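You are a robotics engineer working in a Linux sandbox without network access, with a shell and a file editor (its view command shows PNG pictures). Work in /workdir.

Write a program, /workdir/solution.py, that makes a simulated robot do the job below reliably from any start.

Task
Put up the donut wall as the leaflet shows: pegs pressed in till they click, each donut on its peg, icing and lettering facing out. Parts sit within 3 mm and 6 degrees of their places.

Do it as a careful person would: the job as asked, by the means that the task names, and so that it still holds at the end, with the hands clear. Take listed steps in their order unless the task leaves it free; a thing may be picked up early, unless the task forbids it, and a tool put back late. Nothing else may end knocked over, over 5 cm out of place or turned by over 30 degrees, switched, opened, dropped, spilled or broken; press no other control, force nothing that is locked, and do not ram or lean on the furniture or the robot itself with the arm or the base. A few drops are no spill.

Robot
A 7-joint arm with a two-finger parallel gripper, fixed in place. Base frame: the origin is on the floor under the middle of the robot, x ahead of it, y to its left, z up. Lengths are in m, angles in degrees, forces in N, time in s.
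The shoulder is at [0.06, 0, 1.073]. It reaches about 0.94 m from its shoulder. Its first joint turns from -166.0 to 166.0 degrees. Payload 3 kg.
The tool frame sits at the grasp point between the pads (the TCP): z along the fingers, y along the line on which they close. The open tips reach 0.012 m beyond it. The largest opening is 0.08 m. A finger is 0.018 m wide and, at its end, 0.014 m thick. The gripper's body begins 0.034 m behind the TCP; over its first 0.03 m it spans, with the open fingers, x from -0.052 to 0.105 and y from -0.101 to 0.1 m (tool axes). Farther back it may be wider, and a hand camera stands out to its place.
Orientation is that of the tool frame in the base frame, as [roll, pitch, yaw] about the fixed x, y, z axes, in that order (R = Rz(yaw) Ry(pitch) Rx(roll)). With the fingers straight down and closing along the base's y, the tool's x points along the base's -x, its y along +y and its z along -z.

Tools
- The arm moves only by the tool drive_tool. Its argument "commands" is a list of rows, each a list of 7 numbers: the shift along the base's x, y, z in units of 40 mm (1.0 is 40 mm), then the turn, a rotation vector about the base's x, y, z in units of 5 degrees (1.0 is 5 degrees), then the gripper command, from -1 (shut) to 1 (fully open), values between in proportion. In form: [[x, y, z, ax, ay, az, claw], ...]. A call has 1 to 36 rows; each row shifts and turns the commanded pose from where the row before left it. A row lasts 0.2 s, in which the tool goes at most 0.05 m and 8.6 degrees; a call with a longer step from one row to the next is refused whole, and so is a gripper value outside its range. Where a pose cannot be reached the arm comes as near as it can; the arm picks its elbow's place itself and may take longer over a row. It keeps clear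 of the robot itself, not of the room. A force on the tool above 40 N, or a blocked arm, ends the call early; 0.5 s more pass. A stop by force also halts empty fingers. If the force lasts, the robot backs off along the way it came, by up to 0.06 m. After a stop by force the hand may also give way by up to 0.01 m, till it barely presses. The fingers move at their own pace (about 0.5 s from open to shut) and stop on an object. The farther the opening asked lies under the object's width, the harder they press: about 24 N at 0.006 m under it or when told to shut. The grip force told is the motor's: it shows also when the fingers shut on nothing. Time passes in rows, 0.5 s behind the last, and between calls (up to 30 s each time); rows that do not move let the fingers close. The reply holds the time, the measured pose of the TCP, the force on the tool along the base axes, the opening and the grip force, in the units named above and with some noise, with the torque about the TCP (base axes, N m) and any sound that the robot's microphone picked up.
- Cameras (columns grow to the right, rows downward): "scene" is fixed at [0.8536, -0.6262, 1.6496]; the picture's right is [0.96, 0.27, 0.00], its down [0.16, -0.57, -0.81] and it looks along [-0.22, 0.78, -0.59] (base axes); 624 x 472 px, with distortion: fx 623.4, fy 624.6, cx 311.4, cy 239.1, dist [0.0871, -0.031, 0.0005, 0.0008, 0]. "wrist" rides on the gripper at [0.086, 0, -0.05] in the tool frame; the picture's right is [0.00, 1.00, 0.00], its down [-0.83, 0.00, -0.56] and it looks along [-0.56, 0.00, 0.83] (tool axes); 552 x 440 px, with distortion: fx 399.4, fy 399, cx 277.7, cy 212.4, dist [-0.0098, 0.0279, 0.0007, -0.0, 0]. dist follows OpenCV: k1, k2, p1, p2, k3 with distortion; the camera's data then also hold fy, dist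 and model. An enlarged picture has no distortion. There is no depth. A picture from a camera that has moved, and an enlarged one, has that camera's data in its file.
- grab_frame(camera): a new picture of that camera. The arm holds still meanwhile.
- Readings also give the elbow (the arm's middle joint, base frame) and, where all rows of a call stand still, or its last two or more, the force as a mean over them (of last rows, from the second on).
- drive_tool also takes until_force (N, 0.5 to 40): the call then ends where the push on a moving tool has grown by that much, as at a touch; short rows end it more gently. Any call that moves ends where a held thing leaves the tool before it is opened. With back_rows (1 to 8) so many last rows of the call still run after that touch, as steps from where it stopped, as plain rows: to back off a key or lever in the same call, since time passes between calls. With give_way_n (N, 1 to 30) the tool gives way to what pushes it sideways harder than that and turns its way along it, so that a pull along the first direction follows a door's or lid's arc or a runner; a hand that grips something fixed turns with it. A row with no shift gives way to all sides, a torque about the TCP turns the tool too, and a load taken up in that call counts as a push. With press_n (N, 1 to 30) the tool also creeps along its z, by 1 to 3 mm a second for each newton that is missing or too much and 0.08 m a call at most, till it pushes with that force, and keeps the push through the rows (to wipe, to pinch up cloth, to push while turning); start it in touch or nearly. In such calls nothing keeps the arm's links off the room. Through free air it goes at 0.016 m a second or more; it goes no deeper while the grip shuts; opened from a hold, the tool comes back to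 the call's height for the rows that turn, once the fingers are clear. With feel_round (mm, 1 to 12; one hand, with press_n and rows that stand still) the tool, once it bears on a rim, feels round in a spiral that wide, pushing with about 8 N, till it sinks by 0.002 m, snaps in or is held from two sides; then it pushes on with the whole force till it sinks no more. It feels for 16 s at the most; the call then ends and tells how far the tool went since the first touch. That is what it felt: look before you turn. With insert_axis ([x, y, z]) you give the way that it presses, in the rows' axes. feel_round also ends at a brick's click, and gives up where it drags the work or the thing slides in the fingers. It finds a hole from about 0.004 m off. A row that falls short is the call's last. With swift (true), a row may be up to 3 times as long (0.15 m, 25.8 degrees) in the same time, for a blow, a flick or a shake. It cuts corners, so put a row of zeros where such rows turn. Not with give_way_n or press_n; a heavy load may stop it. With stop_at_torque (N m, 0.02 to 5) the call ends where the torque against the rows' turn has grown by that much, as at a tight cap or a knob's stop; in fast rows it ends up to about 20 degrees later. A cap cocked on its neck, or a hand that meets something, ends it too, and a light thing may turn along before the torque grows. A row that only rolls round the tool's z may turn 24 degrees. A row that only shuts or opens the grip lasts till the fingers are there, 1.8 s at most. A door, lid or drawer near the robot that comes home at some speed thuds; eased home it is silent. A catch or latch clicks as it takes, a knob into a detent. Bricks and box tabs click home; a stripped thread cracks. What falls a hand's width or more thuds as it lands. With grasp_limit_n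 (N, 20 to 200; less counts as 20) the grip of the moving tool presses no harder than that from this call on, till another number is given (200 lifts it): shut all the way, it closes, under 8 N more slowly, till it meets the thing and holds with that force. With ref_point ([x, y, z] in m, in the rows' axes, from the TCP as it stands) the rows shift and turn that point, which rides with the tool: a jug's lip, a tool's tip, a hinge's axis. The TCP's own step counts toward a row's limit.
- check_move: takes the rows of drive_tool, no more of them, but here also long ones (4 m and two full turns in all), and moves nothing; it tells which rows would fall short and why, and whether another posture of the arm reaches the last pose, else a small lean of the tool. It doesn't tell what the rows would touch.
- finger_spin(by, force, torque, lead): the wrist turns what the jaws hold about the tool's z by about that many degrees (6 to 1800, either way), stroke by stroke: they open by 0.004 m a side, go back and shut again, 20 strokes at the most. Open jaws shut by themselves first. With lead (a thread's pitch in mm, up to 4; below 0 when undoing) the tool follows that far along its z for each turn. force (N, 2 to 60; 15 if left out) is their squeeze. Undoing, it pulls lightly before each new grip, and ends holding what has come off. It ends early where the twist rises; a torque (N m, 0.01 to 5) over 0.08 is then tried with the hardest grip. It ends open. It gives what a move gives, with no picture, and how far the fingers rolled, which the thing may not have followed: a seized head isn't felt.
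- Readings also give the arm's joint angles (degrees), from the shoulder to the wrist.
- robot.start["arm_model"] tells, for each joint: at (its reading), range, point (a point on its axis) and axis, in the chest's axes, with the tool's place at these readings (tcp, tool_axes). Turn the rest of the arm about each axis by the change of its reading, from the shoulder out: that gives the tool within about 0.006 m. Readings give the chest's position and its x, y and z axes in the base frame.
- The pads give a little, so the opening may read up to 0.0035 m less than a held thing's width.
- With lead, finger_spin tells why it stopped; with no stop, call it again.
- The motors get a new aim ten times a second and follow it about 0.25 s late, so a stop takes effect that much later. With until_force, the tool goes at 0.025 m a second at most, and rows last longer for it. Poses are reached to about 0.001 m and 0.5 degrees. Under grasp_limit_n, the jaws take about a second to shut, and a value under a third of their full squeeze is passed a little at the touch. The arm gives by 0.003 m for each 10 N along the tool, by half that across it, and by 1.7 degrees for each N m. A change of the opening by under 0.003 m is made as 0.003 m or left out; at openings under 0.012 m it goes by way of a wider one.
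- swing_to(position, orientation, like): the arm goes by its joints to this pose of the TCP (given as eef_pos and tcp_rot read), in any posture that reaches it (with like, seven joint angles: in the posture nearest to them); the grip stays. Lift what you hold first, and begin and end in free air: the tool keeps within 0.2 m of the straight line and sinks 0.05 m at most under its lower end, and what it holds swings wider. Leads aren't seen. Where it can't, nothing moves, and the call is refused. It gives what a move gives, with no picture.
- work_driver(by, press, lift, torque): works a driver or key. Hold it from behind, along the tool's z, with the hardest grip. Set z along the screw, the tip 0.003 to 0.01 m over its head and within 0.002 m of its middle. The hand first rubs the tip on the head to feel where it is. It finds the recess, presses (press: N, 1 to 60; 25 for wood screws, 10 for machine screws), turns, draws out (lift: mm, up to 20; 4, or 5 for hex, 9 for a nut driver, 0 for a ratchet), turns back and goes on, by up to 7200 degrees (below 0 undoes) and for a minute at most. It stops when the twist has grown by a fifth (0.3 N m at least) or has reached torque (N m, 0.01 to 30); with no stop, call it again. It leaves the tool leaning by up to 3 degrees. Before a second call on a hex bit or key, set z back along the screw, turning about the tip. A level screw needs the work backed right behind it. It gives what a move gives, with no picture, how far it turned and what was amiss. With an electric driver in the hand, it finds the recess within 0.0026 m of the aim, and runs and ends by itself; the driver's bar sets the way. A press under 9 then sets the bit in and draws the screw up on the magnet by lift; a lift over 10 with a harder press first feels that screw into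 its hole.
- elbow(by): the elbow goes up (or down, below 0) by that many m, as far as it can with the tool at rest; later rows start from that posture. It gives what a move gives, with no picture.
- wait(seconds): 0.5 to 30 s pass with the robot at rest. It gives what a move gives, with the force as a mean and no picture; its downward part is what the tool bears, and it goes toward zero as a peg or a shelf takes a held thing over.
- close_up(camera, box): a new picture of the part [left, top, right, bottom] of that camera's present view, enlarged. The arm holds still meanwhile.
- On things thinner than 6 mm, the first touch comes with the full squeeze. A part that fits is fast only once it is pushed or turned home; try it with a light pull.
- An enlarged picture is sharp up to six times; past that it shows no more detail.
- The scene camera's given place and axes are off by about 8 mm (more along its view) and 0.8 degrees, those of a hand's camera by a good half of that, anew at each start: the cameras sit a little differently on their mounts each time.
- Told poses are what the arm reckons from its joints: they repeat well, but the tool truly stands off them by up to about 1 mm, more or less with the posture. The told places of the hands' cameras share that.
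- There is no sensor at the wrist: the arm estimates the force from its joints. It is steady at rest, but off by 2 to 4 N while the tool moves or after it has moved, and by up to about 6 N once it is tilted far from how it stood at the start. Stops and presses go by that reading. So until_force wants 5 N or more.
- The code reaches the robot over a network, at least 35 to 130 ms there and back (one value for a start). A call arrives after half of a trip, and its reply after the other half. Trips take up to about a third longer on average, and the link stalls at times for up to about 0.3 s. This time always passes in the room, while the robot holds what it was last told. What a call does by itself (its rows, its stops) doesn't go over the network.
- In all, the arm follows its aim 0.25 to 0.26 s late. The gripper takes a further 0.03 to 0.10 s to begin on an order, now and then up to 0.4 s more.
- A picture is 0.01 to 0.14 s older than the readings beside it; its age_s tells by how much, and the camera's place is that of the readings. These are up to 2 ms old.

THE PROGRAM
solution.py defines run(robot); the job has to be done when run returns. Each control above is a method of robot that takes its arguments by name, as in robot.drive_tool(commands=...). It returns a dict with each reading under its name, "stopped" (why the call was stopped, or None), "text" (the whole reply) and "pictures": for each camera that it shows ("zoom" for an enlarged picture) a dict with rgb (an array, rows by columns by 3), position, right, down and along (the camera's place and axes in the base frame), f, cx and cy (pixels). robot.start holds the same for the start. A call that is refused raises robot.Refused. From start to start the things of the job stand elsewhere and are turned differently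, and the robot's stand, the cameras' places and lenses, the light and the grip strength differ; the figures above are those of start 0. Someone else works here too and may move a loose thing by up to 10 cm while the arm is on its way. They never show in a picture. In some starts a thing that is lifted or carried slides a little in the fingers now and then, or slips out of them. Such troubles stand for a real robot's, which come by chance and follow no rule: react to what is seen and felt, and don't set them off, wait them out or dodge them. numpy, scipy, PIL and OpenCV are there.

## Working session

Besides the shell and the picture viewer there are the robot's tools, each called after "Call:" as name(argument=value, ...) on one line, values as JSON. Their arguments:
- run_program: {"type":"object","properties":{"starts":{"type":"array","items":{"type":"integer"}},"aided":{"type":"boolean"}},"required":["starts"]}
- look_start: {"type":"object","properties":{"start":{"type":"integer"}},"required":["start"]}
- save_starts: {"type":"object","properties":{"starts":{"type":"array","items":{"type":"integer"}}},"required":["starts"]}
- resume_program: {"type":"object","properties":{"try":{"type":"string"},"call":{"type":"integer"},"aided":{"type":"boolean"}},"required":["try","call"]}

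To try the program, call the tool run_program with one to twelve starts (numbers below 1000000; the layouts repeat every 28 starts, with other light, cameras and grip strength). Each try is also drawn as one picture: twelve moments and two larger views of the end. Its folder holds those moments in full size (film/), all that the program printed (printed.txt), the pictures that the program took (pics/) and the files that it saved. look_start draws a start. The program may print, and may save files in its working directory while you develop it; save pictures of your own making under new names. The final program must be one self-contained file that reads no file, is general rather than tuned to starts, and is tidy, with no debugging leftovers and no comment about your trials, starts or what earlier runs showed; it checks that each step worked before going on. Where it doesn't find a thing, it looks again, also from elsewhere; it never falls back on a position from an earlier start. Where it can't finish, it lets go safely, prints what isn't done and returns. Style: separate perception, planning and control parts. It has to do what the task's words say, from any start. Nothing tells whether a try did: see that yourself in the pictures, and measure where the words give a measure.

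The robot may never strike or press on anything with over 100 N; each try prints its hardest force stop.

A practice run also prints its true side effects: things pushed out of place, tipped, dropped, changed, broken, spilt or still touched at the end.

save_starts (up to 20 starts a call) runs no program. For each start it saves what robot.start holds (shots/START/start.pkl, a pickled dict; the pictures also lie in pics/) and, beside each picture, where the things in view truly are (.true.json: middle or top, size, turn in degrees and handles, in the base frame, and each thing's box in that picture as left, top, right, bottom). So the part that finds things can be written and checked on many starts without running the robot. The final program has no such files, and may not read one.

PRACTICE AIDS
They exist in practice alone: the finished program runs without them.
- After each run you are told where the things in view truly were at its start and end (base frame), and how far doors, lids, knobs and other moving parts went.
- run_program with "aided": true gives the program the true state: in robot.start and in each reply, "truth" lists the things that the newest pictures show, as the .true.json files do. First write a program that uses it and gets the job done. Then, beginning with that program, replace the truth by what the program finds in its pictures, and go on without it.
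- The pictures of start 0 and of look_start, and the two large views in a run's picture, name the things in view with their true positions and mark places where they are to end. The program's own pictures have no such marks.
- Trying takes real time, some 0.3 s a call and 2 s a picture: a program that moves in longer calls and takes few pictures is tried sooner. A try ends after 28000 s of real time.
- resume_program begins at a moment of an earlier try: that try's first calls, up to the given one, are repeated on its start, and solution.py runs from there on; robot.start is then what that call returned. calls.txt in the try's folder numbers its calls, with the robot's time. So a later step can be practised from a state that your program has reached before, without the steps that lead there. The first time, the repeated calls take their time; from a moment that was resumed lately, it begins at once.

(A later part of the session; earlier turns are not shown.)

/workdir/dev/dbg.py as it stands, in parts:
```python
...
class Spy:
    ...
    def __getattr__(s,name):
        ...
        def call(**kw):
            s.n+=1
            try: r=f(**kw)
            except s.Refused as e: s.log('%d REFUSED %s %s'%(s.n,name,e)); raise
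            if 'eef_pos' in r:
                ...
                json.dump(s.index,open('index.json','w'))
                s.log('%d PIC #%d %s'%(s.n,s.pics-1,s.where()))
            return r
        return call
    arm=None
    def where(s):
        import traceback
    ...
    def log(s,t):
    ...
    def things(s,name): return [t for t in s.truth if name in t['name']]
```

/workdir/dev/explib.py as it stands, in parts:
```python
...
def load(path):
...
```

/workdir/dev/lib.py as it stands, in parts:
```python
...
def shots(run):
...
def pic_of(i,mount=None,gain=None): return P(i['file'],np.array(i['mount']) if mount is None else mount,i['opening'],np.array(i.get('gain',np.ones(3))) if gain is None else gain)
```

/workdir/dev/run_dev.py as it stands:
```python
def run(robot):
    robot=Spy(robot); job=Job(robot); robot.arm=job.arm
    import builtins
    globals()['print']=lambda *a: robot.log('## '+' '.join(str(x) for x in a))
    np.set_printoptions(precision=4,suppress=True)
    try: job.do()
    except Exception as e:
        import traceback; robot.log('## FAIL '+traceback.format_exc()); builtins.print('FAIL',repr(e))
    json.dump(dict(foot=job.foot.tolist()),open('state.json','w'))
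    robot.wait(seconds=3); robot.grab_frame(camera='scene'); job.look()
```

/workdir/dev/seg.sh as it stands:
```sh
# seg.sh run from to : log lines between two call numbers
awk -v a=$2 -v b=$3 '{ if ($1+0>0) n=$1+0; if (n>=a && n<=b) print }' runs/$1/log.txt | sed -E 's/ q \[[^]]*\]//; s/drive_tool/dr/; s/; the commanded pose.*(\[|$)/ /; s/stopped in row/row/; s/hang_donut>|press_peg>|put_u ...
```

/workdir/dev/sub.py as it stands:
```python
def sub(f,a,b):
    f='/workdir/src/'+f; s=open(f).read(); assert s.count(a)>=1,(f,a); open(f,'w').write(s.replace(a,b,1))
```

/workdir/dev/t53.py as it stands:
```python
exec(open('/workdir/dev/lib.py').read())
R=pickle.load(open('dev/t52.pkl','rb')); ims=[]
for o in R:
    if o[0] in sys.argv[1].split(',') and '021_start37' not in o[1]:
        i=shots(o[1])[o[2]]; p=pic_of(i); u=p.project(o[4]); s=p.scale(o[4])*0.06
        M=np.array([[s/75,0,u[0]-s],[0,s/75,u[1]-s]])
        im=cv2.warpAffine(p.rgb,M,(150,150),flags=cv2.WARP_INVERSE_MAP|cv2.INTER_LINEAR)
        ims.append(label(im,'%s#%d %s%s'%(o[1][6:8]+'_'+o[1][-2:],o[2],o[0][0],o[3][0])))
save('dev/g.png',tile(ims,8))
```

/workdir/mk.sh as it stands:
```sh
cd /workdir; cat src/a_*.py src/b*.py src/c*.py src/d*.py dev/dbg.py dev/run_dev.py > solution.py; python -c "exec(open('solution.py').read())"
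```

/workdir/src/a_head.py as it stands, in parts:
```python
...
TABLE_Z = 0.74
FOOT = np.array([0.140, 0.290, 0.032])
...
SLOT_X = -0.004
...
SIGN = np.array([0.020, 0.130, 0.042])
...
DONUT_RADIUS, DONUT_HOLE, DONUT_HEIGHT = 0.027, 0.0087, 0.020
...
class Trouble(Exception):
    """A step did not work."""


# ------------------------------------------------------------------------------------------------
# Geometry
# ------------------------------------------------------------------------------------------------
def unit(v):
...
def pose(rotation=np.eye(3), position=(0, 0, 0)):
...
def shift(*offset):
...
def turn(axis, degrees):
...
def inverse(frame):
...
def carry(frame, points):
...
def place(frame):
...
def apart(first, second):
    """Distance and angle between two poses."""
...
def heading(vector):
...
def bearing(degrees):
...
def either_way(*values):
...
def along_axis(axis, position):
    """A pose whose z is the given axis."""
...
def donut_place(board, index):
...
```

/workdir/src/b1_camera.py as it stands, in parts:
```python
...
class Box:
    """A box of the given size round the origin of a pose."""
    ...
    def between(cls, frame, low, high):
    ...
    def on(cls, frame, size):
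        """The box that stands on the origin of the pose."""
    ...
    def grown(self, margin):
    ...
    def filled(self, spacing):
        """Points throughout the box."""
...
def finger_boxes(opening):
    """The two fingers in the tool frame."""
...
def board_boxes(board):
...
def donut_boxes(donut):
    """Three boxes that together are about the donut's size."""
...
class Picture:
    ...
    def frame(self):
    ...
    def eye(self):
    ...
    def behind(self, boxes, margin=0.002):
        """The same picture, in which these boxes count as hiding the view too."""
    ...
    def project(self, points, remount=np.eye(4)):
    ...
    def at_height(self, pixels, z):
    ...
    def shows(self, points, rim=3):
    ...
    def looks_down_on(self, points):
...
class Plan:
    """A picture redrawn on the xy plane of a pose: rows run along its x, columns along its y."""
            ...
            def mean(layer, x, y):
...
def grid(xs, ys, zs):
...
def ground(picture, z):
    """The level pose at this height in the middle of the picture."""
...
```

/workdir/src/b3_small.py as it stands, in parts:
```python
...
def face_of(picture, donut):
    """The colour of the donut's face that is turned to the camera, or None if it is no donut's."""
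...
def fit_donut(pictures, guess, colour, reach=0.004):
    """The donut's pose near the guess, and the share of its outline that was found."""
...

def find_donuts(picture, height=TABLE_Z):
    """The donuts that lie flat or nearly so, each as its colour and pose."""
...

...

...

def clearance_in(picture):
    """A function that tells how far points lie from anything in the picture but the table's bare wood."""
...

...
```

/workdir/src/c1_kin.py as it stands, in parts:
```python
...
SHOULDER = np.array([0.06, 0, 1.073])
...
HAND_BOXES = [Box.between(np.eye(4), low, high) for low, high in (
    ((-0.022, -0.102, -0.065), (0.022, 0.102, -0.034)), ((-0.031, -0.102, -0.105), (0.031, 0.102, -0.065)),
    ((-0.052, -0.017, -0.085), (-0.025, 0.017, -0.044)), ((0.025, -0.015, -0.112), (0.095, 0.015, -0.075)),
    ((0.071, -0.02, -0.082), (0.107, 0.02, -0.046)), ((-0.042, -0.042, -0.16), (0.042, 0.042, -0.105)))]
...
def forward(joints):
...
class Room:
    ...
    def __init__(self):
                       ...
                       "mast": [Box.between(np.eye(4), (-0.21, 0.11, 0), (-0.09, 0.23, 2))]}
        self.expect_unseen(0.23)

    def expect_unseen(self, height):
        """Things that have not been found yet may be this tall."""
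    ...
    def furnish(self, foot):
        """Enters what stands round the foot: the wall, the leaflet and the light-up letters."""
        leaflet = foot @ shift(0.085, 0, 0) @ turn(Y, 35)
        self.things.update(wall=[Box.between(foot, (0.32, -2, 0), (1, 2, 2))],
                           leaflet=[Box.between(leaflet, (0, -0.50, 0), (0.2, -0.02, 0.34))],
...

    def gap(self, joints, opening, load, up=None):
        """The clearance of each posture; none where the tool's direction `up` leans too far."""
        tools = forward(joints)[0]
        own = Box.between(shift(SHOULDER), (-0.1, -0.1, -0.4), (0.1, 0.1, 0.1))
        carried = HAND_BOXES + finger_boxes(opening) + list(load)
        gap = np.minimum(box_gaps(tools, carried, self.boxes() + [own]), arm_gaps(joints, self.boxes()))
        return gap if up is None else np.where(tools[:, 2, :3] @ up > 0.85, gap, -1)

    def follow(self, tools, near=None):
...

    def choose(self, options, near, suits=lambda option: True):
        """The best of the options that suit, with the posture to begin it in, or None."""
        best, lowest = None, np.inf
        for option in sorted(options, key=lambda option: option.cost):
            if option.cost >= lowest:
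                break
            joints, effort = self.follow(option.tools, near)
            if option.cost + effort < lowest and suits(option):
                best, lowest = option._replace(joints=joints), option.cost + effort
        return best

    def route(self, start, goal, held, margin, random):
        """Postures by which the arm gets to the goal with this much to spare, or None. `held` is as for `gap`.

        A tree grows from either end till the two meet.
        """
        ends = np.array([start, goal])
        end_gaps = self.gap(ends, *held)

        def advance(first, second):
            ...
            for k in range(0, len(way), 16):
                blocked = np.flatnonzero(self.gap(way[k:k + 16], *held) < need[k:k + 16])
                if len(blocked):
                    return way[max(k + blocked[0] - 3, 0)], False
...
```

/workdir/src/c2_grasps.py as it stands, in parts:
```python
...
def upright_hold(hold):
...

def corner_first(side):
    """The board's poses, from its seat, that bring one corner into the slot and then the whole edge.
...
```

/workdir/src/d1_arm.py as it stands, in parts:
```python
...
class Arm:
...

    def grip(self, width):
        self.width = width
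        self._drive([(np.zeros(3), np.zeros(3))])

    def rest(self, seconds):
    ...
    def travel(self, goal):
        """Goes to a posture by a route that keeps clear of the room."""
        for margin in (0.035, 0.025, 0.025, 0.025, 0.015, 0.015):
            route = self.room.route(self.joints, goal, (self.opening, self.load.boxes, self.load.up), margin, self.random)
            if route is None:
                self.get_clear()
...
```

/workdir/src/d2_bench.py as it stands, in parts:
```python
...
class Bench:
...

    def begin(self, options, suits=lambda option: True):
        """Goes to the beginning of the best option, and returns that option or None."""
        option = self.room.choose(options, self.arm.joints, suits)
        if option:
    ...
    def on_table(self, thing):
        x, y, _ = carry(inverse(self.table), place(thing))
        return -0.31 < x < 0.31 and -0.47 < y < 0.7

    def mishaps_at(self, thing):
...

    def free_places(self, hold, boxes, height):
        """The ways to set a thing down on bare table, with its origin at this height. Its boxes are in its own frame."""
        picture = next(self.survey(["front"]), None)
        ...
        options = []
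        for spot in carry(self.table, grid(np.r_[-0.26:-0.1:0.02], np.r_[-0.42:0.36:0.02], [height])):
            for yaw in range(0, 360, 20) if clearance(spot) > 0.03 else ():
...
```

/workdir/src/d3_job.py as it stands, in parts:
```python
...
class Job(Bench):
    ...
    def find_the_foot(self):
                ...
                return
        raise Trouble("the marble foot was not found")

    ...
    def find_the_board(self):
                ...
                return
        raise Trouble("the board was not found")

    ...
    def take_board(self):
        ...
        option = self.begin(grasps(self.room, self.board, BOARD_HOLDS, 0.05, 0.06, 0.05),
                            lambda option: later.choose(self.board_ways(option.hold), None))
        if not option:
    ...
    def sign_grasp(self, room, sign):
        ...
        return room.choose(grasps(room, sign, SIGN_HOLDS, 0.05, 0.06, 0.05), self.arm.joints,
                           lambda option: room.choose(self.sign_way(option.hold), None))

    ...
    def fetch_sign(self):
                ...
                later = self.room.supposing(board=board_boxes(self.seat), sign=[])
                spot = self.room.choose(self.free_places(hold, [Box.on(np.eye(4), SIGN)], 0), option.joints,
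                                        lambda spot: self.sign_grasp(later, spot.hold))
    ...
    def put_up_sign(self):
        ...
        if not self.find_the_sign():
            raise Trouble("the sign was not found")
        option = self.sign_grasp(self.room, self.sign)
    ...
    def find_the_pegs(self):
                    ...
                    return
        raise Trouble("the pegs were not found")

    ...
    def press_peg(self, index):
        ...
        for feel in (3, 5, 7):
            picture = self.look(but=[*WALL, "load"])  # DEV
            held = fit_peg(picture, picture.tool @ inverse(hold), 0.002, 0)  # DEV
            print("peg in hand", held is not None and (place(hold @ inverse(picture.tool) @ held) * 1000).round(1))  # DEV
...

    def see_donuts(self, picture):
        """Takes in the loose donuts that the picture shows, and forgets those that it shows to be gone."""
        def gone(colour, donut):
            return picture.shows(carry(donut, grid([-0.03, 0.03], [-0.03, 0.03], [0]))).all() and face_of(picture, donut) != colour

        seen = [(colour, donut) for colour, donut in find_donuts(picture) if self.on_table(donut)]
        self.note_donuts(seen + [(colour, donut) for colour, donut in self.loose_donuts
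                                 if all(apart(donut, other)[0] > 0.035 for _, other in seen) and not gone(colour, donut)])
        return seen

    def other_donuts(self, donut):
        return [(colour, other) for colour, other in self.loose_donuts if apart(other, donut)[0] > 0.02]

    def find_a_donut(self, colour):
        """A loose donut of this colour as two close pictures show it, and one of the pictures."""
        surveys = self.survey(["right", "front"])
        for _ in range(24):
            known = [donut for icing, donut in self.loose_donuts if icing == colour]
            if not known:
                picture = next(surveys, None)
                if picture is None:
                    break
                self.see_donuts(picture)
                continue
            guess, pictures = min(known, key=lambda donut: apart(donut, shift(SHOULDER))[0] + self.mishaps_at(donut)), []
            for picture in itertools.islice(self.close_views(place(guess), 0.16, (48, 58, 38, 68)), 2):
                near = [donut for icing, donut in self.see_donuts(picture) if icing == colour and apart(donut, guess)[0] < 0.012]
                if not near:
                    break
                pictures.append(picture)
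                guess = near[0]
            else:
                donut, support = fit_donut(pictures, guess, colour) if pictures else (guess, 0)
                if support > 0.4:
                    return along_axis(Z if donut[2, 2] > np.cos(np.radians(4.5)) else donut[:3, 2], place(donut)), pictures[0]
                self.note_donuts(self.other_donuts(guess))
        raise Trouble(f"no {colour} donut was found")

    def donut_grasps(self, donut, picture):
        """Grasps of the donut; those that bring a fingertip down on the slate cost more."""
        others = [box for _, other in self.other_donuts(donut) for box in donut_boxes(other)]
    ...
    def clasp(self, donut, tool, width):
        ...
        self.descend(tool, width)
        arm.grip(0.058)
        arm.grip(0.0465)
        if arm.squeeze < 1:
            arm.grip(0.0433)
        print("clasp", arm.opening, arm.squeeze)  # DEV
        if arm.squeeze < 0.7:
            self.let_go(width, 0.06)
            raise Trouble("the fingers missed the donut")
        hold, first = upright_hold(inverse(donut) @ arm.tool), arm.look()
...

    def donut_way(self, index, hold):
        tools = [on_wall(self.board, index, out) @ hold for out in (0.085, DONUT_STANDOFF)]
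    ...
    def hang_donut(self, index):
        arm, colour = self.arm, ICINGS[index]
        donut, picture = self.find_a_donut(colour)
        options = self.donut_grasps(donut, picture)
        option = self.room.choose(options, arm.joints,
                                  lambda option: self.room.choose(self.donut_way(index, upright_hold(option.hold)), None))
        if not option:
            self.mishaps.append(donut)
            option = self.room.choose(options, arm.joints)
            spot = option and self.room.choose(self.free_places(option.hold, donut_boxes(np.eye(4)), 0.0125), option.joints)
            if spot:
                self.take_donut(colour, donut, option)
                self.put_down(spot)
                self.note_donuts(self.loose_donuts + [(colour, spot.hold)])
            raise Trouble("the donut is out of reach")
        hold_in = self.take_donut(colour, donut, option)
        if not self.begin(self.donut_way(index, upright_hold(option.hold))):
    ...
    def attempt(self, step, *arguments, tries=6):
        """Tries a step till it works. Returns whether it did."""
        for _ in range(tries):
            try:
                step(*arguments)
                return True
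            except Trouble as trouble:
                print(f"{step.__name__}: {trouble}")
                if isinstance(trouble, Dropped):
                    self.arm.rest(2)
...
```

```bash
cd /workdir && python - <<'E'
exec(open('dev/sub.py').read())
# ---- planning
sub('c1_kin.py','''        self.expect_unseen(0.23)

    def expect''','''        self.middle = np.eye(4)
        self.expect_unseen(0.23)

    def expect''')
sub('c1_kin.py','''        leaflet = foot @ shift(0.085, 0, 0) @ turn(Y, 35)
''','''        self.middle, leaflet = foot, foot @ shift(0.085, 0, 0) @ turn(Y, 35)
''')
sub('c1_kin.py','''    def gap(self, joints, opening, load, up=None):
        """The clearance of each posture; none where the tool's direction `up` leans too far."""
        tools = forward(joints)[0]
        own = Box.between(shift(SHOULDER), (-0.1, -0.1, -0.4), (0.1, 0.1, 0.1))
        carried = HAND_BOXES + finger_boxes(opening) + list(load)
        gap = np.minimum(box_gaps(tools, carried, self.boxes() + [own]), arm_gaps(joints, self.boxes()))
        return gap if up is None else np.where(tools[:, 2, :3] @ up > 0.85, gap, -1)
''','''    def inside(self, points):
        """How far points lie within the table's edges."""
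        x, y, _ = np.moveaxis(carry(inverse(self.middle), points), -1, 0)
        return np.min([x + 0.295, 0.3 - x, y + 0.455, 0.7 - y], 0)

    def exposure(self, joints):
        """How high a carried thing is over the table; near and beyond its edges that counts for more."""
        points = forward(joints)[0][:, :3, 3]
        return points[:, 2] - TABLE_Z + 2 * np.maximum(0.07 - self.inside(points), 0)

    def gap(self, joints, opening, load, up=None):
        """The clearance of each posture; none where the tool's direction `up` leans too far."""
        tools = forward(joints)[0]
        own = Box.between(shift(SHOULDER), (-0.1, -0.1, -0.4), (0.1, 0.1, 0.1))
        carried = HAND_BOXES + finger_boxes(opening) + list(load)
        gap = np.minimum(box_gaps(tools, carried, self.boxes() + [own]), arm_gaps(joints, self.boxes()))
        return gap if up is None else np.where(tools[:, 2, :3] @ up > 0.85, gap, -1)
''')
sub('c1_kin.py','''    def choose(self, options, near, suits=lambda option: True):
        """The best of the options that suit, with the posture to begin it in, or None."""
        best, lowest = None, np.inf
        for option in sorted(options, key=lambda option: option.cost):
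            if option.cost >= lowest:
                break
            joints, effort = self.follow(option.tools, near)
            if option.cost + effort < lowest and suits(option):
                best, lowest = option._replace(joints=joints), option.cost + effort
        return best

    def route(self, start, goal, held, margin, random):
        """Postures by which the arm gets to the goal with this much to spare, or None. `held` is as for `gap`.

        A tree grows from either end till the two meet.
        """
        ends = np.array([start, goal])
        end_gaps = self.gap(ends, *held)
''','''    def choose(self, options, near, sequel=lambda option: option):
        """The best option, with the posture to begin it in, or None. `sequel` tells how it would go on, if it can."""
        best, lowest = None, np.inf
        for option in sorted(options, key=lambda option: option.cost):
            if option.cost >= lowest:
                break
            joints, effort = self.follow(option.tools, near)
            option = option._replace(joints=joints)
            then = option.cost + effort < lowest and sequel(option)
            total = option.cost + effort + 0.3 * joint_distance(joints, then.joints) if then else np.inf
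            if total < lowest:
                best, lowest = option, total
        return best

    def route(self, start, goal, held, margin, detour, random):
        """Postures by which the arm gets to the goal with this margin, or None. `held` is as for `gap`.

        The exposure stays within `detour` of that at the ends. A tree grows from either end till the two meet.
        """
        ends = np.array([start, goal])
        end_gaps, ceiling = self.gap(ends, *held), self.exposure(ends).max() + detour
''')
sub('c1_kin.py','''                blocked = np.flatnonzero(self.gap(way[k:k + 16], *held) < need[k:k + 16])
''','''                stretch = way[k:k + 16]
                blocked = np.flatnonzero((self.gap(stretch, *held) < need[k:k + 16]) | (self.exposure(stretch) > ceiling))
''')
sub('d1_arm.py','''        for margin in (0.035, 0.025, 0.025, 0.025, 0.015, 0.015):
            route = self.room.route(self.joints, goal, (self.opening, self.load.boxes, self.load.up), margin, self.random)
''','''        for margin, detour in ((0.035, 0.03), (0.025, 0.07), (0.025, 0.15), (0.025, 9), (0.015, 9), (0.015, 9)):
            held = self.opening, self.load.boxes, self.load.up
            route = self.room.route(self.joints, goal, held, margin, detour if self.load.boxes else 9, self.random)
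''')
sub('d1_arm.py','''        """Goes to a posture by a route that keeps clear of the room."""''','''        """Goes to a posture by a route that keeps clear of the room, and a load low over the table."""''')
sub('d1_arm.py','''    def grip(self, width):
        self.width = width
        self._drive([(np.zeros(3), np.zeros(3))])
''','''    def grip(self, width, newtons=200):
        self.width = width
        self._drive([(np.zeros(3), np.zeros(3))], grasp_limit_n=newtons)
''')
sub('d2_bench.py','''    def begin(self, options, suits=lambda option: True):
        """Goes to the beginning of the best option, and returns that option or None."""
        option = self.room.choose(options, self.arm.joints, suits)''','''    def begin(self, options, sequel=lambda option: option):
        """Goes to the beginning of the best option, and returns that option or None."""
        option = self.room.choose(options, self.arm.joints, sequel)''')
sub('d2_bench.py','''        x, y, _ = carry(inverse(self.table), place(thing))
        return -0.31 < x < 0.31 and -0.47 < y < 0.7
''','''        return self.room.inside(place(thing)) > -0.015
''')
sub('d3_job.py','lambda option: later.choose(self.board_ways(option.hold), None))','lambda option: later.choose(self.board_ways(option.hold), option.joints))')
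sub('d3_job.py','lambda option: room.choose(self.sign_way(option.hold), None))','lambda option: room.choose(self.sign_way(option.hold), option.joints))')
sub('d3_job.py','''lambda option: self.room.choose(self.donut_way(index, upright_hold(option.hold)), None))
        if not option:
            self.mishaps.append(donut)
            option = self.room.choose(options, arm.joints)
            spot = option and self.room.choose(self.free_places(option.hold, donut_boxes(np.eye(4)), 0.0125), option.joints)
            if spot:
                self.take_donut(colour, donut, option)
                self.put_down(spot)
                self.note_donuts(self.loose_donuts + [(colour, spot.hold)])
            raise Trouble("the donut is out of reach")
''','''lambda option: self.room.choose(self.donut_way(index, upright_hold(option.hold)), option.joints))
        if face == "dough" or not option:
            self.lay_out_donut(face, donut, options)
            raise Trouble("the donut had to be laid out first")
''')
sub('d3_job.py','''        donut, picture = self.find_a_donut(colour)
        options = self.donut_grasps(donut, picture)
        option = self.room.choose(options, arm.joints,
''','''        face, donut, picture = self.find_a_donut(colour)
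        options = self.donut_grasps(donut, picture)
        option = self.room.choose(options, arm.joints,
''')
sub('d3_job.py','''    def donut_way(self''','''    def lay_out_donut(self, face, donut, options):
        """Takes a donut that cannot be hung as it lies, and lays it on a free spot with the icing up."""
        self.mishaps.append(donut)
        flip = turn(Y, 180 if face == "dough" else 0)
        laid = [(option, *laying(flip @ upright_hold(option.hold))) for option in options]
        laid = [option._replace(cost=option.cost + cost, hold=(over, flip @ upright_hold(option.hold))) for option, cost, over in laid]
        option = self.room.choose(laid, self.arm.joints)
        if not option:
            raise Trouble("the donut is out of reach")
        over, hold = option.hold
        spot = self.room.choose(self.free_places(over @ hold, [box.grown(0.01) for box in donut_boxes(over)]), option.joints)
        if not spot:
            raise Trouble("found no free place for the donut")
        self.take_donut(face, donut, option)
        self.put_down(spot)
        self.see_donuts(next(self.close_views(place(spot.hold), 0.25), None) or self.look())

    def donut_way(self''')
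sub('d2_bench.py','''    def free_places(self, hold, boxes, height):
        """The ways to set a thing down on bare table, with its origin at this height. Its boxes are in its own frame."""''','''    def free_places(self, hold, boxes):
        """The ways to set a thing down on bare table. The hold and its boxes are given from the spot that it is to go on."""''')
sub('d2_bench.py','np.r_[-0.42:0.36:0.02], [height])','np.r_[-0.42:0.36:0.02], [0])')
sub('d3_job.py','[Box.on(np.eye(4), SIGN)], 0), option.joints','[Box.on(np.eye(4), SIGN)]), option.joints')
sub('d3_job.py','''        arm.grip(0.058)
        arm.grip(0.0465)
        if arm.squeeze < 1:
            arm.grip(0.0433)
        print("clasp", arm.opening, arm.squeeze)  # DEV
        if arm.squeeze < 0.7:
            self.let_go(width, 0.06)
''','''        for opening, enough in ((0.0503, 0.8), (0.049, 0.4)):
            arm.grip(0.058, 20)
            arm.grip(opening, 20)
            squeezes = []
            for _ in range(4):
                arm.rest(0.5)
                squeezes.append(arm.squeeze)
            print("clasp", arm.opening, squeezes)  # DEV
            if np.mean(squeezes[1:]) > enough:
                break
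        else:
            self.let_go(width, 0.06)
''')
sub('c2_grasps.py','''def corner_first(side):''','''def laying(hold):
    """The best pose over a spot in which to let go of a donut so held, so that it ends icing up; and its cost.

    The hand may keep it from lying level or from touching the table; then it topples or sinks the rest of the way.
    """
    hand, ways = np.concatenate([box.filled(1) for box in HAND_BOXES + finger_boxes(0.072)]), []
    for tilt in either_way(15, 30, 45, 55, 62, 68):
        resting = DONUT_HEIGHT / 2 + 0.018 * abs(np.sin(np.radians(tilt))) + 0.002
        height = max(resting, 0.006 - carry(turn(Y, tilt) @ hold, hand)[:, 2].min())
        ways.append((0.03 * abs(tilt) + 150 * (height - resting), shift(0, 0, height) @ turn(Y, tilt)))
    return min(ways, key=lambda way: way[0])


def corner_first(side):''')
E
cat > dev/t55.py <<'E'
exec(open('/workdir/dev/lib.py').read())
for fl in (0,180):
  for c,h in DONUT_HOLDS[:8]:
    hold=turn(Y,fl)@upright_hold(h); cost,over=laying(hold); t=over@hold
    print(fl,'grasp tilt',round(np.degrees(np.arctan2(h[2,0],-h[2,2]))),'cost',round(cost,2),'h',over[2,3].round(3),'tilt',round(np.degrees(np.arccos(over[2,2]))),'tool tilt',round(np.degrees(np.arctan2(t[2,0],-t[2,2]))))
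E
python dev/t55.py
```

```text
0 grasp tilt 0 cost 0.3 h 0.014 tilt 0 tool tilt 0
0 grasp tilt 12 cost 0.39 h 0.015 tilt 0 tool tilt 12
0 grasp tilt 24 cost 0.44 h 0.015 tilt 0 tool tilt 24
0 grasp tilt 36 cost 0.45 h 0.017 tilt 15 tool tilt 21
0 grasp tilt -12 cost 0.39 h 0.015 tilt 0 tool tilt -12
0 grasp tilt -24 cost 0.44 h 0.015 tilt 0 tool tilt -24
0 grasp tilt -36 cost 0.45 h 0.017 tilt 15 tool tilt -21
0 grasp tilt 48 cost 0.45 h 0.017 tilt 15 tool tilt 33
180 grasp tilt 0 cost 13.69 h 0.106 tilt 68 tool tilt 112
180 grasp tilt 12 cost 16.72 h 0.127 tilt 68 tool tilt -100
180 grasp tilt 24 cost 14.4 h 0.111 tilt 68 tool tilt -88
180 grasp tilt 36 cost 12.24 h 0.097 tilt 68 tool tilt -76
180 grasp tilt -12 cost 9.15 h 0.076 tilt 68 tool tilt 100
180 grasp tilt -24 cost 6.17 h 0.056 tilt 68 tool tilt 88
180 grasp tilt -36 cost 4.31 h 0.044 tilt 68 tool tilt 76
180 grasp tilt 48 cost 9.4 h 0.078 tilt 68 tool tilt -64
```

```bash
cd /workdir && python - <<'E'
exec(open('dev/sub.py').read())
s=open('src/b3_small.py').read()
a=s.index('def find_donuts('); b=s.index('def clearance_in')
s=s[:a]+'''def best_donut(pictures, guess, colour):
    """As fit_donut; if that fits badly, other tilts and distances are tried."""
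    best, away = fit_donut(pictures, guess, colour, 0.006), bearing(heading(place(guess) - pictures[0].eye))
    for tilt, further in itertools.product(either_way(18), either_way(0.011)):
        if best[1] < 0.75 and (tilt or further):
            start = along_axis(turn(np.cross(Z, away), tilt)[:3, 2], place(guess) + further * away)
            best = max(best, fit_donut(pictures, start, colour, 0.006), key=lambda found: found[1])
    return best


def rings_in(picture, height):
    """The places where rings of a donut's size seem to lie on a surface at this height."""
    cell = 0.002
    plan = Plan(picture, ground(picture, height + 0.018), 0.45, cell)

    def ring(image, radius):
        steps = [np.round(radius * bearing(angle)[:2] / cell).astype(int) for angle in range(0, 360, 30)]
        return np.array([np.roll(image, -step, (0, 1)) for step in steps])

    def roundness(layer):
        layer = cv2.GaussianBlur(layer, (0, 0), 1.6)
        body = ring(layer, 0.019)
        return np.sort(np.minimum(body, np.median(body, 0)) - ring(layer, 0.035), 0)[1:7].mean(0)

    light = 30 * np.log(plan.light + 6)
    hollow = np.median(ring(light, 0.018), 0) - cv2.GaussianBlur(light, (0, 0), 1.5)
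    pale = np.maximum(roundness(light), roundness(0.5 * light - plan.warm))
    score = np.maximum(roundness((np.abs(plan.gold + 2) + np.maximum(plan.warm - 18, 0)).clip(6, 36)), np.minimum(pale, 2 * hollow))
    score *= ring(plan.shown, 0.022).all(0) * picture.looks_down_on(plan.points)
    peaks = np.argwhere((score > 4) & (score == ndimage.maximum_filter(score, 21)))
    return [shift(picture.at_height(picture.project(plan.points[row, column]), height + 0.0145))
            for row, column in sorted(peaks.tolist(), key=lambda peak: -score[tuple(peak)])[:12]]


def find_donuts(picture, guesses=()):
    """The donuts that lie flat or nearly so, each as the colour of its upper face and its pose."""
    fits, found = [], []
    for guess in [guess for guess in guesses if picture.looks_down_on(place(guess))] + rings_in(picture, TABLE_Z):
        face = face_of(picture, guess)
        if face:
            fits.append((face, *best_donut([picture], guess, face)))
    for face, donut, support in sorted(fits, key=lambda item: -item[2]):
        if support > 0.45 and face_of(picture, donut) == face and all(apart(donut, other)[0] > 0.03 for _, other in found):
            found.append((face, donut))
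    return found


'''+s[b:]
open('src/b3_small.py','w').write(s)
s=open('src/d3_job.py').read()
a=s.index('    def see_donuts('); b=s.index('    def donut_grasps')
s=s[:a]+'''    def see_donuts(self, picture):
        """Takes in the loose donuts that the picture shows, and forgets those that it shows to be gone."""
        def gone(face, donut):
            return (picture.shows(carry(donut, grid([-0.03, 0.03], [-0.03, 0.03], [0]))).all()
                    and picture.looks_down_on(place(donut)) and face_of(picture, donut) != face)

        seen = [item for item in find_donuts(picture, [donut for _, donut in self.loose_donuts]) if self.on_table(item[1])]
        self.note_donuts(seen + [(face, donut) for face, donut in self.loose_donuts
                                 if all(apart(donut, other)[0] > 0.035 for _, other in seen) and not gone(face, donut)])
        return seen

    def other_donuts(self, donut):
        return [(face, other) for face, other in self.loose_donuts if apart(other, donut)[0] > 0.02]

    def measure_donut(self, face, guess):
        """The loose donut as two close pictures show it, and one of the pictures; or None if it is not there."""
        pictures = []
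        for picture in self.close_views(place(guess), 0.16, (48, 58, 38, 68)):
            near = [donut for other, donut in self.see_donuts(picture) if other == face and apart(donut, guess)[0] < 0.02]
            if near:
                pictures, guess = pictures + [picture], near[0]
            if len(pictures) == 2 or len(self.other_donuts(guess)) == len(self.loose_donuts):
                break
        donut, support = best_donut(pictures, guess, face) if pictures else (guess, 0)
        print("measured", face, place(donut), np.degrees(np.arccos(donut[2, 2])).round(), len(pictures), round(support, 2))  # DEV
        if support > 0.45:
            return along_axis(Z if donut[2, 2] > np.cos(np.radians(4.5)) else donut[:3, 2], place(donut)), pictures[0]
        self.note_donuts(self.other_donuts(guess))
        return None

    def find_a_donut(self, colour):
        """A loose donut of this colour, or else one that lies upside down: its face, its pose and a picture of it."""
        surveys = self.survey(["right", "front"])
        for _ in range(24):
            known = [(face, donut) for face, donut in self.loose_donuts if face in (colour, "dough")]
            if known:
                face, guess = min(known, key=lambda item: apart(item[1], shift(SHOULDER))[0] + self.mishaps_at(item[1])
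                                  + (item[0] != colour))
                measured = self.measure_donut(face, guess)
                if measured:
                    return face, *measured
            else:
                picture = next(surveys, None)
                if picture is None:
                    break
                self.see_donuts(picture)
        raise Missing(f"no {colour} donut was found")

'''+s[b:]
open('src/d3_job.py','w').write(s)
sub('a_head.py','''    """A step did not work."""
''','''    """A step did not work."""


class Missing(Trouble):
    """A thing was looked for everywhere in vain."""
''')
sub('d3_job.py','''        for _ in range(tries):
            try:
                step(*arguments)
                return True
            except Trouble as trouble:
                print(f"{step.__name__}: {trouble}")
''','''        while tries > 0:
            try:
                step(*arguments)
                return True
            except Trouble as trouble:
                print(f"{step.__name__}: {trouble}")
                tries -= 3 if isinstance(trouble, Missing) else 1
''')
for t in ('the marble foot was not found','the board was not found','the sign was not found','the pegs were not found'):
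    sub('d3_job.py','Trouble("%s")'%t,'Missing("%s")'%t)
E
time python dev/t52.py | head -60
```

```text
452
Counter({('ok', 'brown'): 157, ('ok', 'pink'): 154, ('ok', 'white'): 154, ('false', 'pink'): 28, ('false', 'white'): 27, ('false', 'dough'): 10, ('false', 'brown'): 2, ('miss', 'white'): 1, ('miss', 'brown'): 1})
false 019_start28 46 white [0.814 0.646 0.753] 0
miss 019_start29 69 white [0.857 0.29  0.756] 0.16
false 019_start29 82 white [0.926 0.325 0.756] 0
false 019_start30 73 white [0.559 0.532 0.753] 0
false 019_start30 74 white [0.647 0.471 0.755] 0
false 019_start30 74 pink [0.488 0.662 0.753] 0
false 019_start30 74 white [0.413 0.568 0.756] 0
false 019_start31 80 dough [0.794 0.223 0.755] 0
false 019_start31 80 white [0.519 0.326 0.752] 0
false 019_start31 81 white [0.535 0.597 0.753] 0
false 019_start31 81 dough [0.56  0.647 0.754] 0
false 019_start31 81 white [0.526 0.315 0.756] 0
false 019_start31 82 dough [0.851 0.639 0.755] 0
false 019_start31 82 white [0.555 0.268 0.757] 0
false 019_start31 82 dough [0.714 0.503 0.755] 0
false 019_start31 83 white [0.349 0.727 0.754] 0
false 019_start31 84 dough [ 0.918 -0.193  0.754] 0
false 019_start31 84 white [ 1.033 -0.196  0.754] 0
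miss 019_start31 85 brown [0.819 0.127 0.755] 0.45
false 019_start31 85 dough [0.898 0.172 0.753] 0
false 019_start31 86 white [0.679 0.336 0.755] 0
false 019_start31 86 white [0.639 0.178 0.754] 0
false 019_start31 87 dough [0.342 0.639 0.754] 0
false 019_start31 94 white [0.672 0.149 0.752] 0
false 019_start31 94 dough [0.859 0.64  0.754] 0
false 019_start31 94 dough [0.719 0.508 0.755] 0
false 019_start31 94 brown [0.798 0.598 0.755] 0
false 019_start31 94 white [0.565 0.258 0.755] 0
false 019_start33 80 white [0.783 0.143 0.759] 0
false 019_start34 89 pink [0.815 0.385 0.754] 0
false 019_start34 90 pink [0.637 0.494 0.755] 0
false 019_start34 90 pink [0.479 0.595 0.755] 0
false 019_start34 91 pink [0.215 1.013 0.754] 0
false 019_start34 91 white [0.383 0.53  0.755] 0
false 019_start34 91 pink [0.424 0.908 0.755] 0
false 019_start34 91 pink [0.528 0.517 0.753] 0
false 019_start34 92 pink [0.547 1.08  0.754] 0
false 019_start34 92 pink [0.545 1.026 0.755] 0
false 019_start34 93 pink [0.007 1.085 0.756] 0
false 019_start34 93 pink [0.232 1.028 0.756] 0
false 019_start34 93 pink [0.016 1.042 0.756] 0
false 019_start34 94 pink [0.913 0.2   0.755] 0
false 019_start34 95 pink [0.674 0.368 0.754] 0
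false 019_start34 95 pink [0.627 0.426 0.754] 0
false 019_start34 96 white [0.609 0.473 0.756] 0
false 019_start34 96 white [0.442 0.455 0.755] 0
false 019_start34 97 pink [0.186 0.854 0.755] 0
false 019_start34 97 pink [0.076 0.768 0.755] 0
false 019_start34 98 pink [0.321 0.828 0.754] 0
false 019_start34 99 pink [0.002 0.95  0.756] 0
false 019_start34 100 dough [0.789 0.273 0.756] 0
false 019_start34 100 pink [0.834 0.213 0.755] 0
false 019_start34 104 pink [0.766 0.95  0.754] 0
false 019_start34 104 pink [0.548 1.081 0.756] 0
false 019_start34 104 pink [0.535 1.025 0.757] 0
false 019_start34 104 brown [0.613 0.938 0.754] 0
false 019_start34 108 white [0.6   0.467 0.755] 0
false 019_start34 108 pink [0.42  0.57  0.756] 0
real	2m23.468s
user	4m25.801s
sys	0m8.861s
```

```bash
cd /workdir && cat > dev/t56.py <<'E'
exec(open('/workdir/dev/lib.py').read())
items=[]
for r in sorted(glob.glob('runs/019*')+glob.glob('runs/02*')):
    if '021_start37' in r: continue
    try: S=shots(r); foot=np.array(json.load(open(r+'/state.json'))['foot']) if os.path.exists(r+'/state.json') else None
    except Exception: continue
    seen=set()
    for j,i in enumerate(S):
        if i['kind']!='wrist' or 'gain' not in i or not ('find_a_donut' in i['tag'] or 'find_donut' in i['tag'] or i['tag'].endswith('take_donut')): continue
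        if 0.03<i['opening']<0.06 and any('ring donut' in t['name'] and t['centre'][2]>0.93 for t in i['truth']): continue
        pos=tuple(np.round(json.load(open(i['file'][:-4]+'.json'))['position'],2).tolist())
        if pos in seen: continue
        seen.add(pos); items.append((r,j,i,foot))
print(len(items))
from multiprocessing import Pool
def one(a):
    r,j,i,foot=a; p=pic_of(i); room=Room()
    if foot is not None:
        room.furnish(foot); seat=foot@shift(SLOT_X,0,0.008)
        p=p.behind([Box.on(foot,FOOT)]+board_boxes(seat)+[Box.on(seat@shift(0,0,0.2),SIGN)]+room.things['leaflet']+room.things['letters']+[b for k in range(6) for b in donut_boxes(donut_place(seat,k))],0.003)
    T=[(t['name'].split()[0],np.array(t['centre'])) for t in i['truth'] if 'ring donut' in t['name']]
    out=[]
    for cc,d in find_donuts(p):
        if foot is not None and room.inside(place(d))<-0.015: continue
        e=min([np.linalg.norm(place(d)[:2]-x[:2]) for c,x in T if c==cc]+[1])
        out.append(('ok' if e<0.015 else 'false',r,j,cc,place(d),fit_donut([p],d,cc,0.002)[1],e,d,foot is not None))
    return out
with Pool(2) as P_: R=sum(P_.map(one,items),[])
pickle.dump(R,open('dev/t52.pkl','wb'))
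for c in ('pink','brown','white'): print(c,np.percentile([o[5] for o in R if o[0]=='ok' and o[3]==c],[0,2,5,20,50]).round(2),np.percentile([o[6]*1000 for o in R if o[0]=='ok' and o[3]==c],[50,90,100]).round(1))
for o in R:
    if o[0]!='ok': print(o[1][5:],o[2],o[3],o[4].round(3),round(o[5],2),o[8])
E
python dev/t56.py; python dev/t53.py false
```

```text
422
pink [0.6  0.7  0.71 0.79 0.86] [ 1.3  2.9 14.7]
brown [0.52 0.58 0.61 0.68 0.77] [ 1.5  4.2 10. ]
white [0.75 0.78 0.81 0.86 0.91] [1.1 2.7 8.2]
019_start33 80 white [0.783 0.143 0.759] 0.5 True
022_start32 7 white [0.751 0.411 0.754] 0.52 False
022_start33 7 white [0.606 0.41  0.753] 0.57 False
022_start33 7 white [0.549 0.355 0.754] 0.45 False
022_start38 7 white [0.543 0.42  0.751] 0.5 False
022_start44 7 white [0.552 0.222 0.753] 0.49 False
022_start44 7 white [0.616 0.276 0.752] 0.46 False
```

View /workdir/dev/g.png

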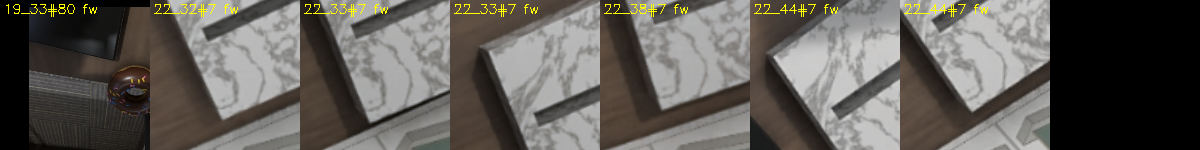

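```bash
cd /workdir && python - <<'E'
exec(open('dev/sub.py').read())
sub('b3_small.py','''        if support > 0.45 and face_of(picture, donut) == face and all(apart(donut, other)[0] > 0.03 for _, other in found):
''','''        if (support > (0.62 if face == "white" else 0.45) and face_of(picture, donut) == face
                and all(apart(donut, other)[0] > 0.03 for _, other in found)):
''')
sub('d3_job.py','''            picture = self.look(but=[*WALL, "load"])  # DEV
''','''            picture = self.look(but=[*WALL, "load"])
''')
s=open('dev/dbg.py').read()
s=s.replace('''            s.n+=1
            try: r=f(**kw)''','''            s.n+=1
            if name=='swing_to' and s.drops>0 and s.arm.load.boxes and s.where().startswith('hang_donut>begin') and s.rng.random()<0.55:
                s.drops-=1; q=s.arm.joints+s.rng.uniform(0.15,1)*(np.radians(kw['like'])-s.arm.joints); T=forward(q)[0]
                s._r.swing_to(position=place(T).tolist(),orientation=Rotation.from_matrix(T[:3,:3]).as_euler('xyz',degrees=True).tolist(),like=np.degrees(q).tolist())
                s._r.drive_tool(commands=[[0,0,0,0,0,0,0.6]]*2); s._r.wait(seconds=1); r=s._r.drive_tool(commands=[[0,0,0,0,0,0,s.arm.width/0.04-1]]*2); s.n+=3
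                r['grip_force']=0.0; s.last=r; s.log('## INJECT %s %s'%(carry(inverse(s.arm.room.middle),place(T)).round(3),r['text'].count('thud'))); return r
            try: r=f(**kw)''')
s=s.replace("    arm=None\n","    arm=None; drops=0; rng=np.random.default_rng(1)\n")
s=s.replace("""                s.log('%d PIC #%d %s'%(s.n,s.pics-1,s.where()))
""","""                s.log('%d PIC #%d %s'%(s.n,s.pics-1,s.where()))
                if kw.get('camera')=='scene':
                    for t in s.truth:
                        if 'ring donut' in t['name'] and t['centre'][2]<0.815: s.log('## LIES %s %s tilt %s'%(t['name'][:5],carry(inverse(s.arm.room.middle),t['centre']).round(3),t['tilt']))
""")
open('dev/dbg.py','w').write(s)
s=open('dev/run_dev.py').read()
s=s.replace("    import builtins\n","    import builtins\n    robot.drops=6; robot.rng=np.random.default_rng(int(abs(robot.start['eef_pos'][0])*1e5))\n")
open('dev/run_dev.py','w').write(s)
E
sh mk.sh; sh dev/seg.sh 021_start36 33 46 210
```

```text
33 dr  t 47 p [0.615, 0.5569, 0.9876] F [0.1, 1.4, -4.5] op 0.0121 g 30.8  
34 swing_to  t 50 p [0.6604, 0.2777, 1.0634] F [1.5, 2.7, -3.5] op 0.0121 g 31.4  
35 swing_to  t 51 p [0.6066, 0.1387, 1.0161] F [0.0, 2.2, -4.5] op 0.0121 g 31.4  
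36 PIC #12 board
## foot refit 0.0 [0. 0. 0.]
37 swing_to  t 53 p [0.6617, 0.2771, 1.0526] F [-1.4, 0.0, -4.4] op 0.0121 g 31.2  
38 swing_to  t 55 p [0.615, 0.5569, 0.9873] F [0.2, 0.3, -4.1] op 0.0121 g 30.7  
39 dr  t 56 p [0.6153, 0.557, 0.9677] F [0.3, 0.2, -3.9] op 0.0121 g 30.6  
40 dr {'until_force': 6} t 58 p [0.6157, 0.5569, 0.9375] F [-0.9, -0.1, 0.5] op 0.0121 g 31.6  
41 dr  t 60 p [0.6157, 0.557, 0.9376] F [0.3, -0.8, -1.3] op 0.0339 g 0.1  
42 dr  t 61 p [0.616, 0.5569, 0.9955] F [0.4, 0.1, -1.9] op 0.0339 g 0.1  
43 dr  t 63 p [0.6146, 0.5564, 1.0447] F [-0.2, 0.7, -0.5] op 0.0339 g 0.0  
## board: the arm did not get to where it was sent
44 swing_to  t 66 p [0.577, 0.4665, 1.1237] F [1.0, 0.4, -0.7] op 0.0339 g 0.1  
45 PIC #13 board>see_board>view
## board seen [ -6.9 421.    0. ] [ 0.   0.  67.5]
46 swing_to  t 69 p [0.6161, 0.5561, 0.9978] F [-0.8, 0.8, -0.1] op 0.0339 g 0.2  
```

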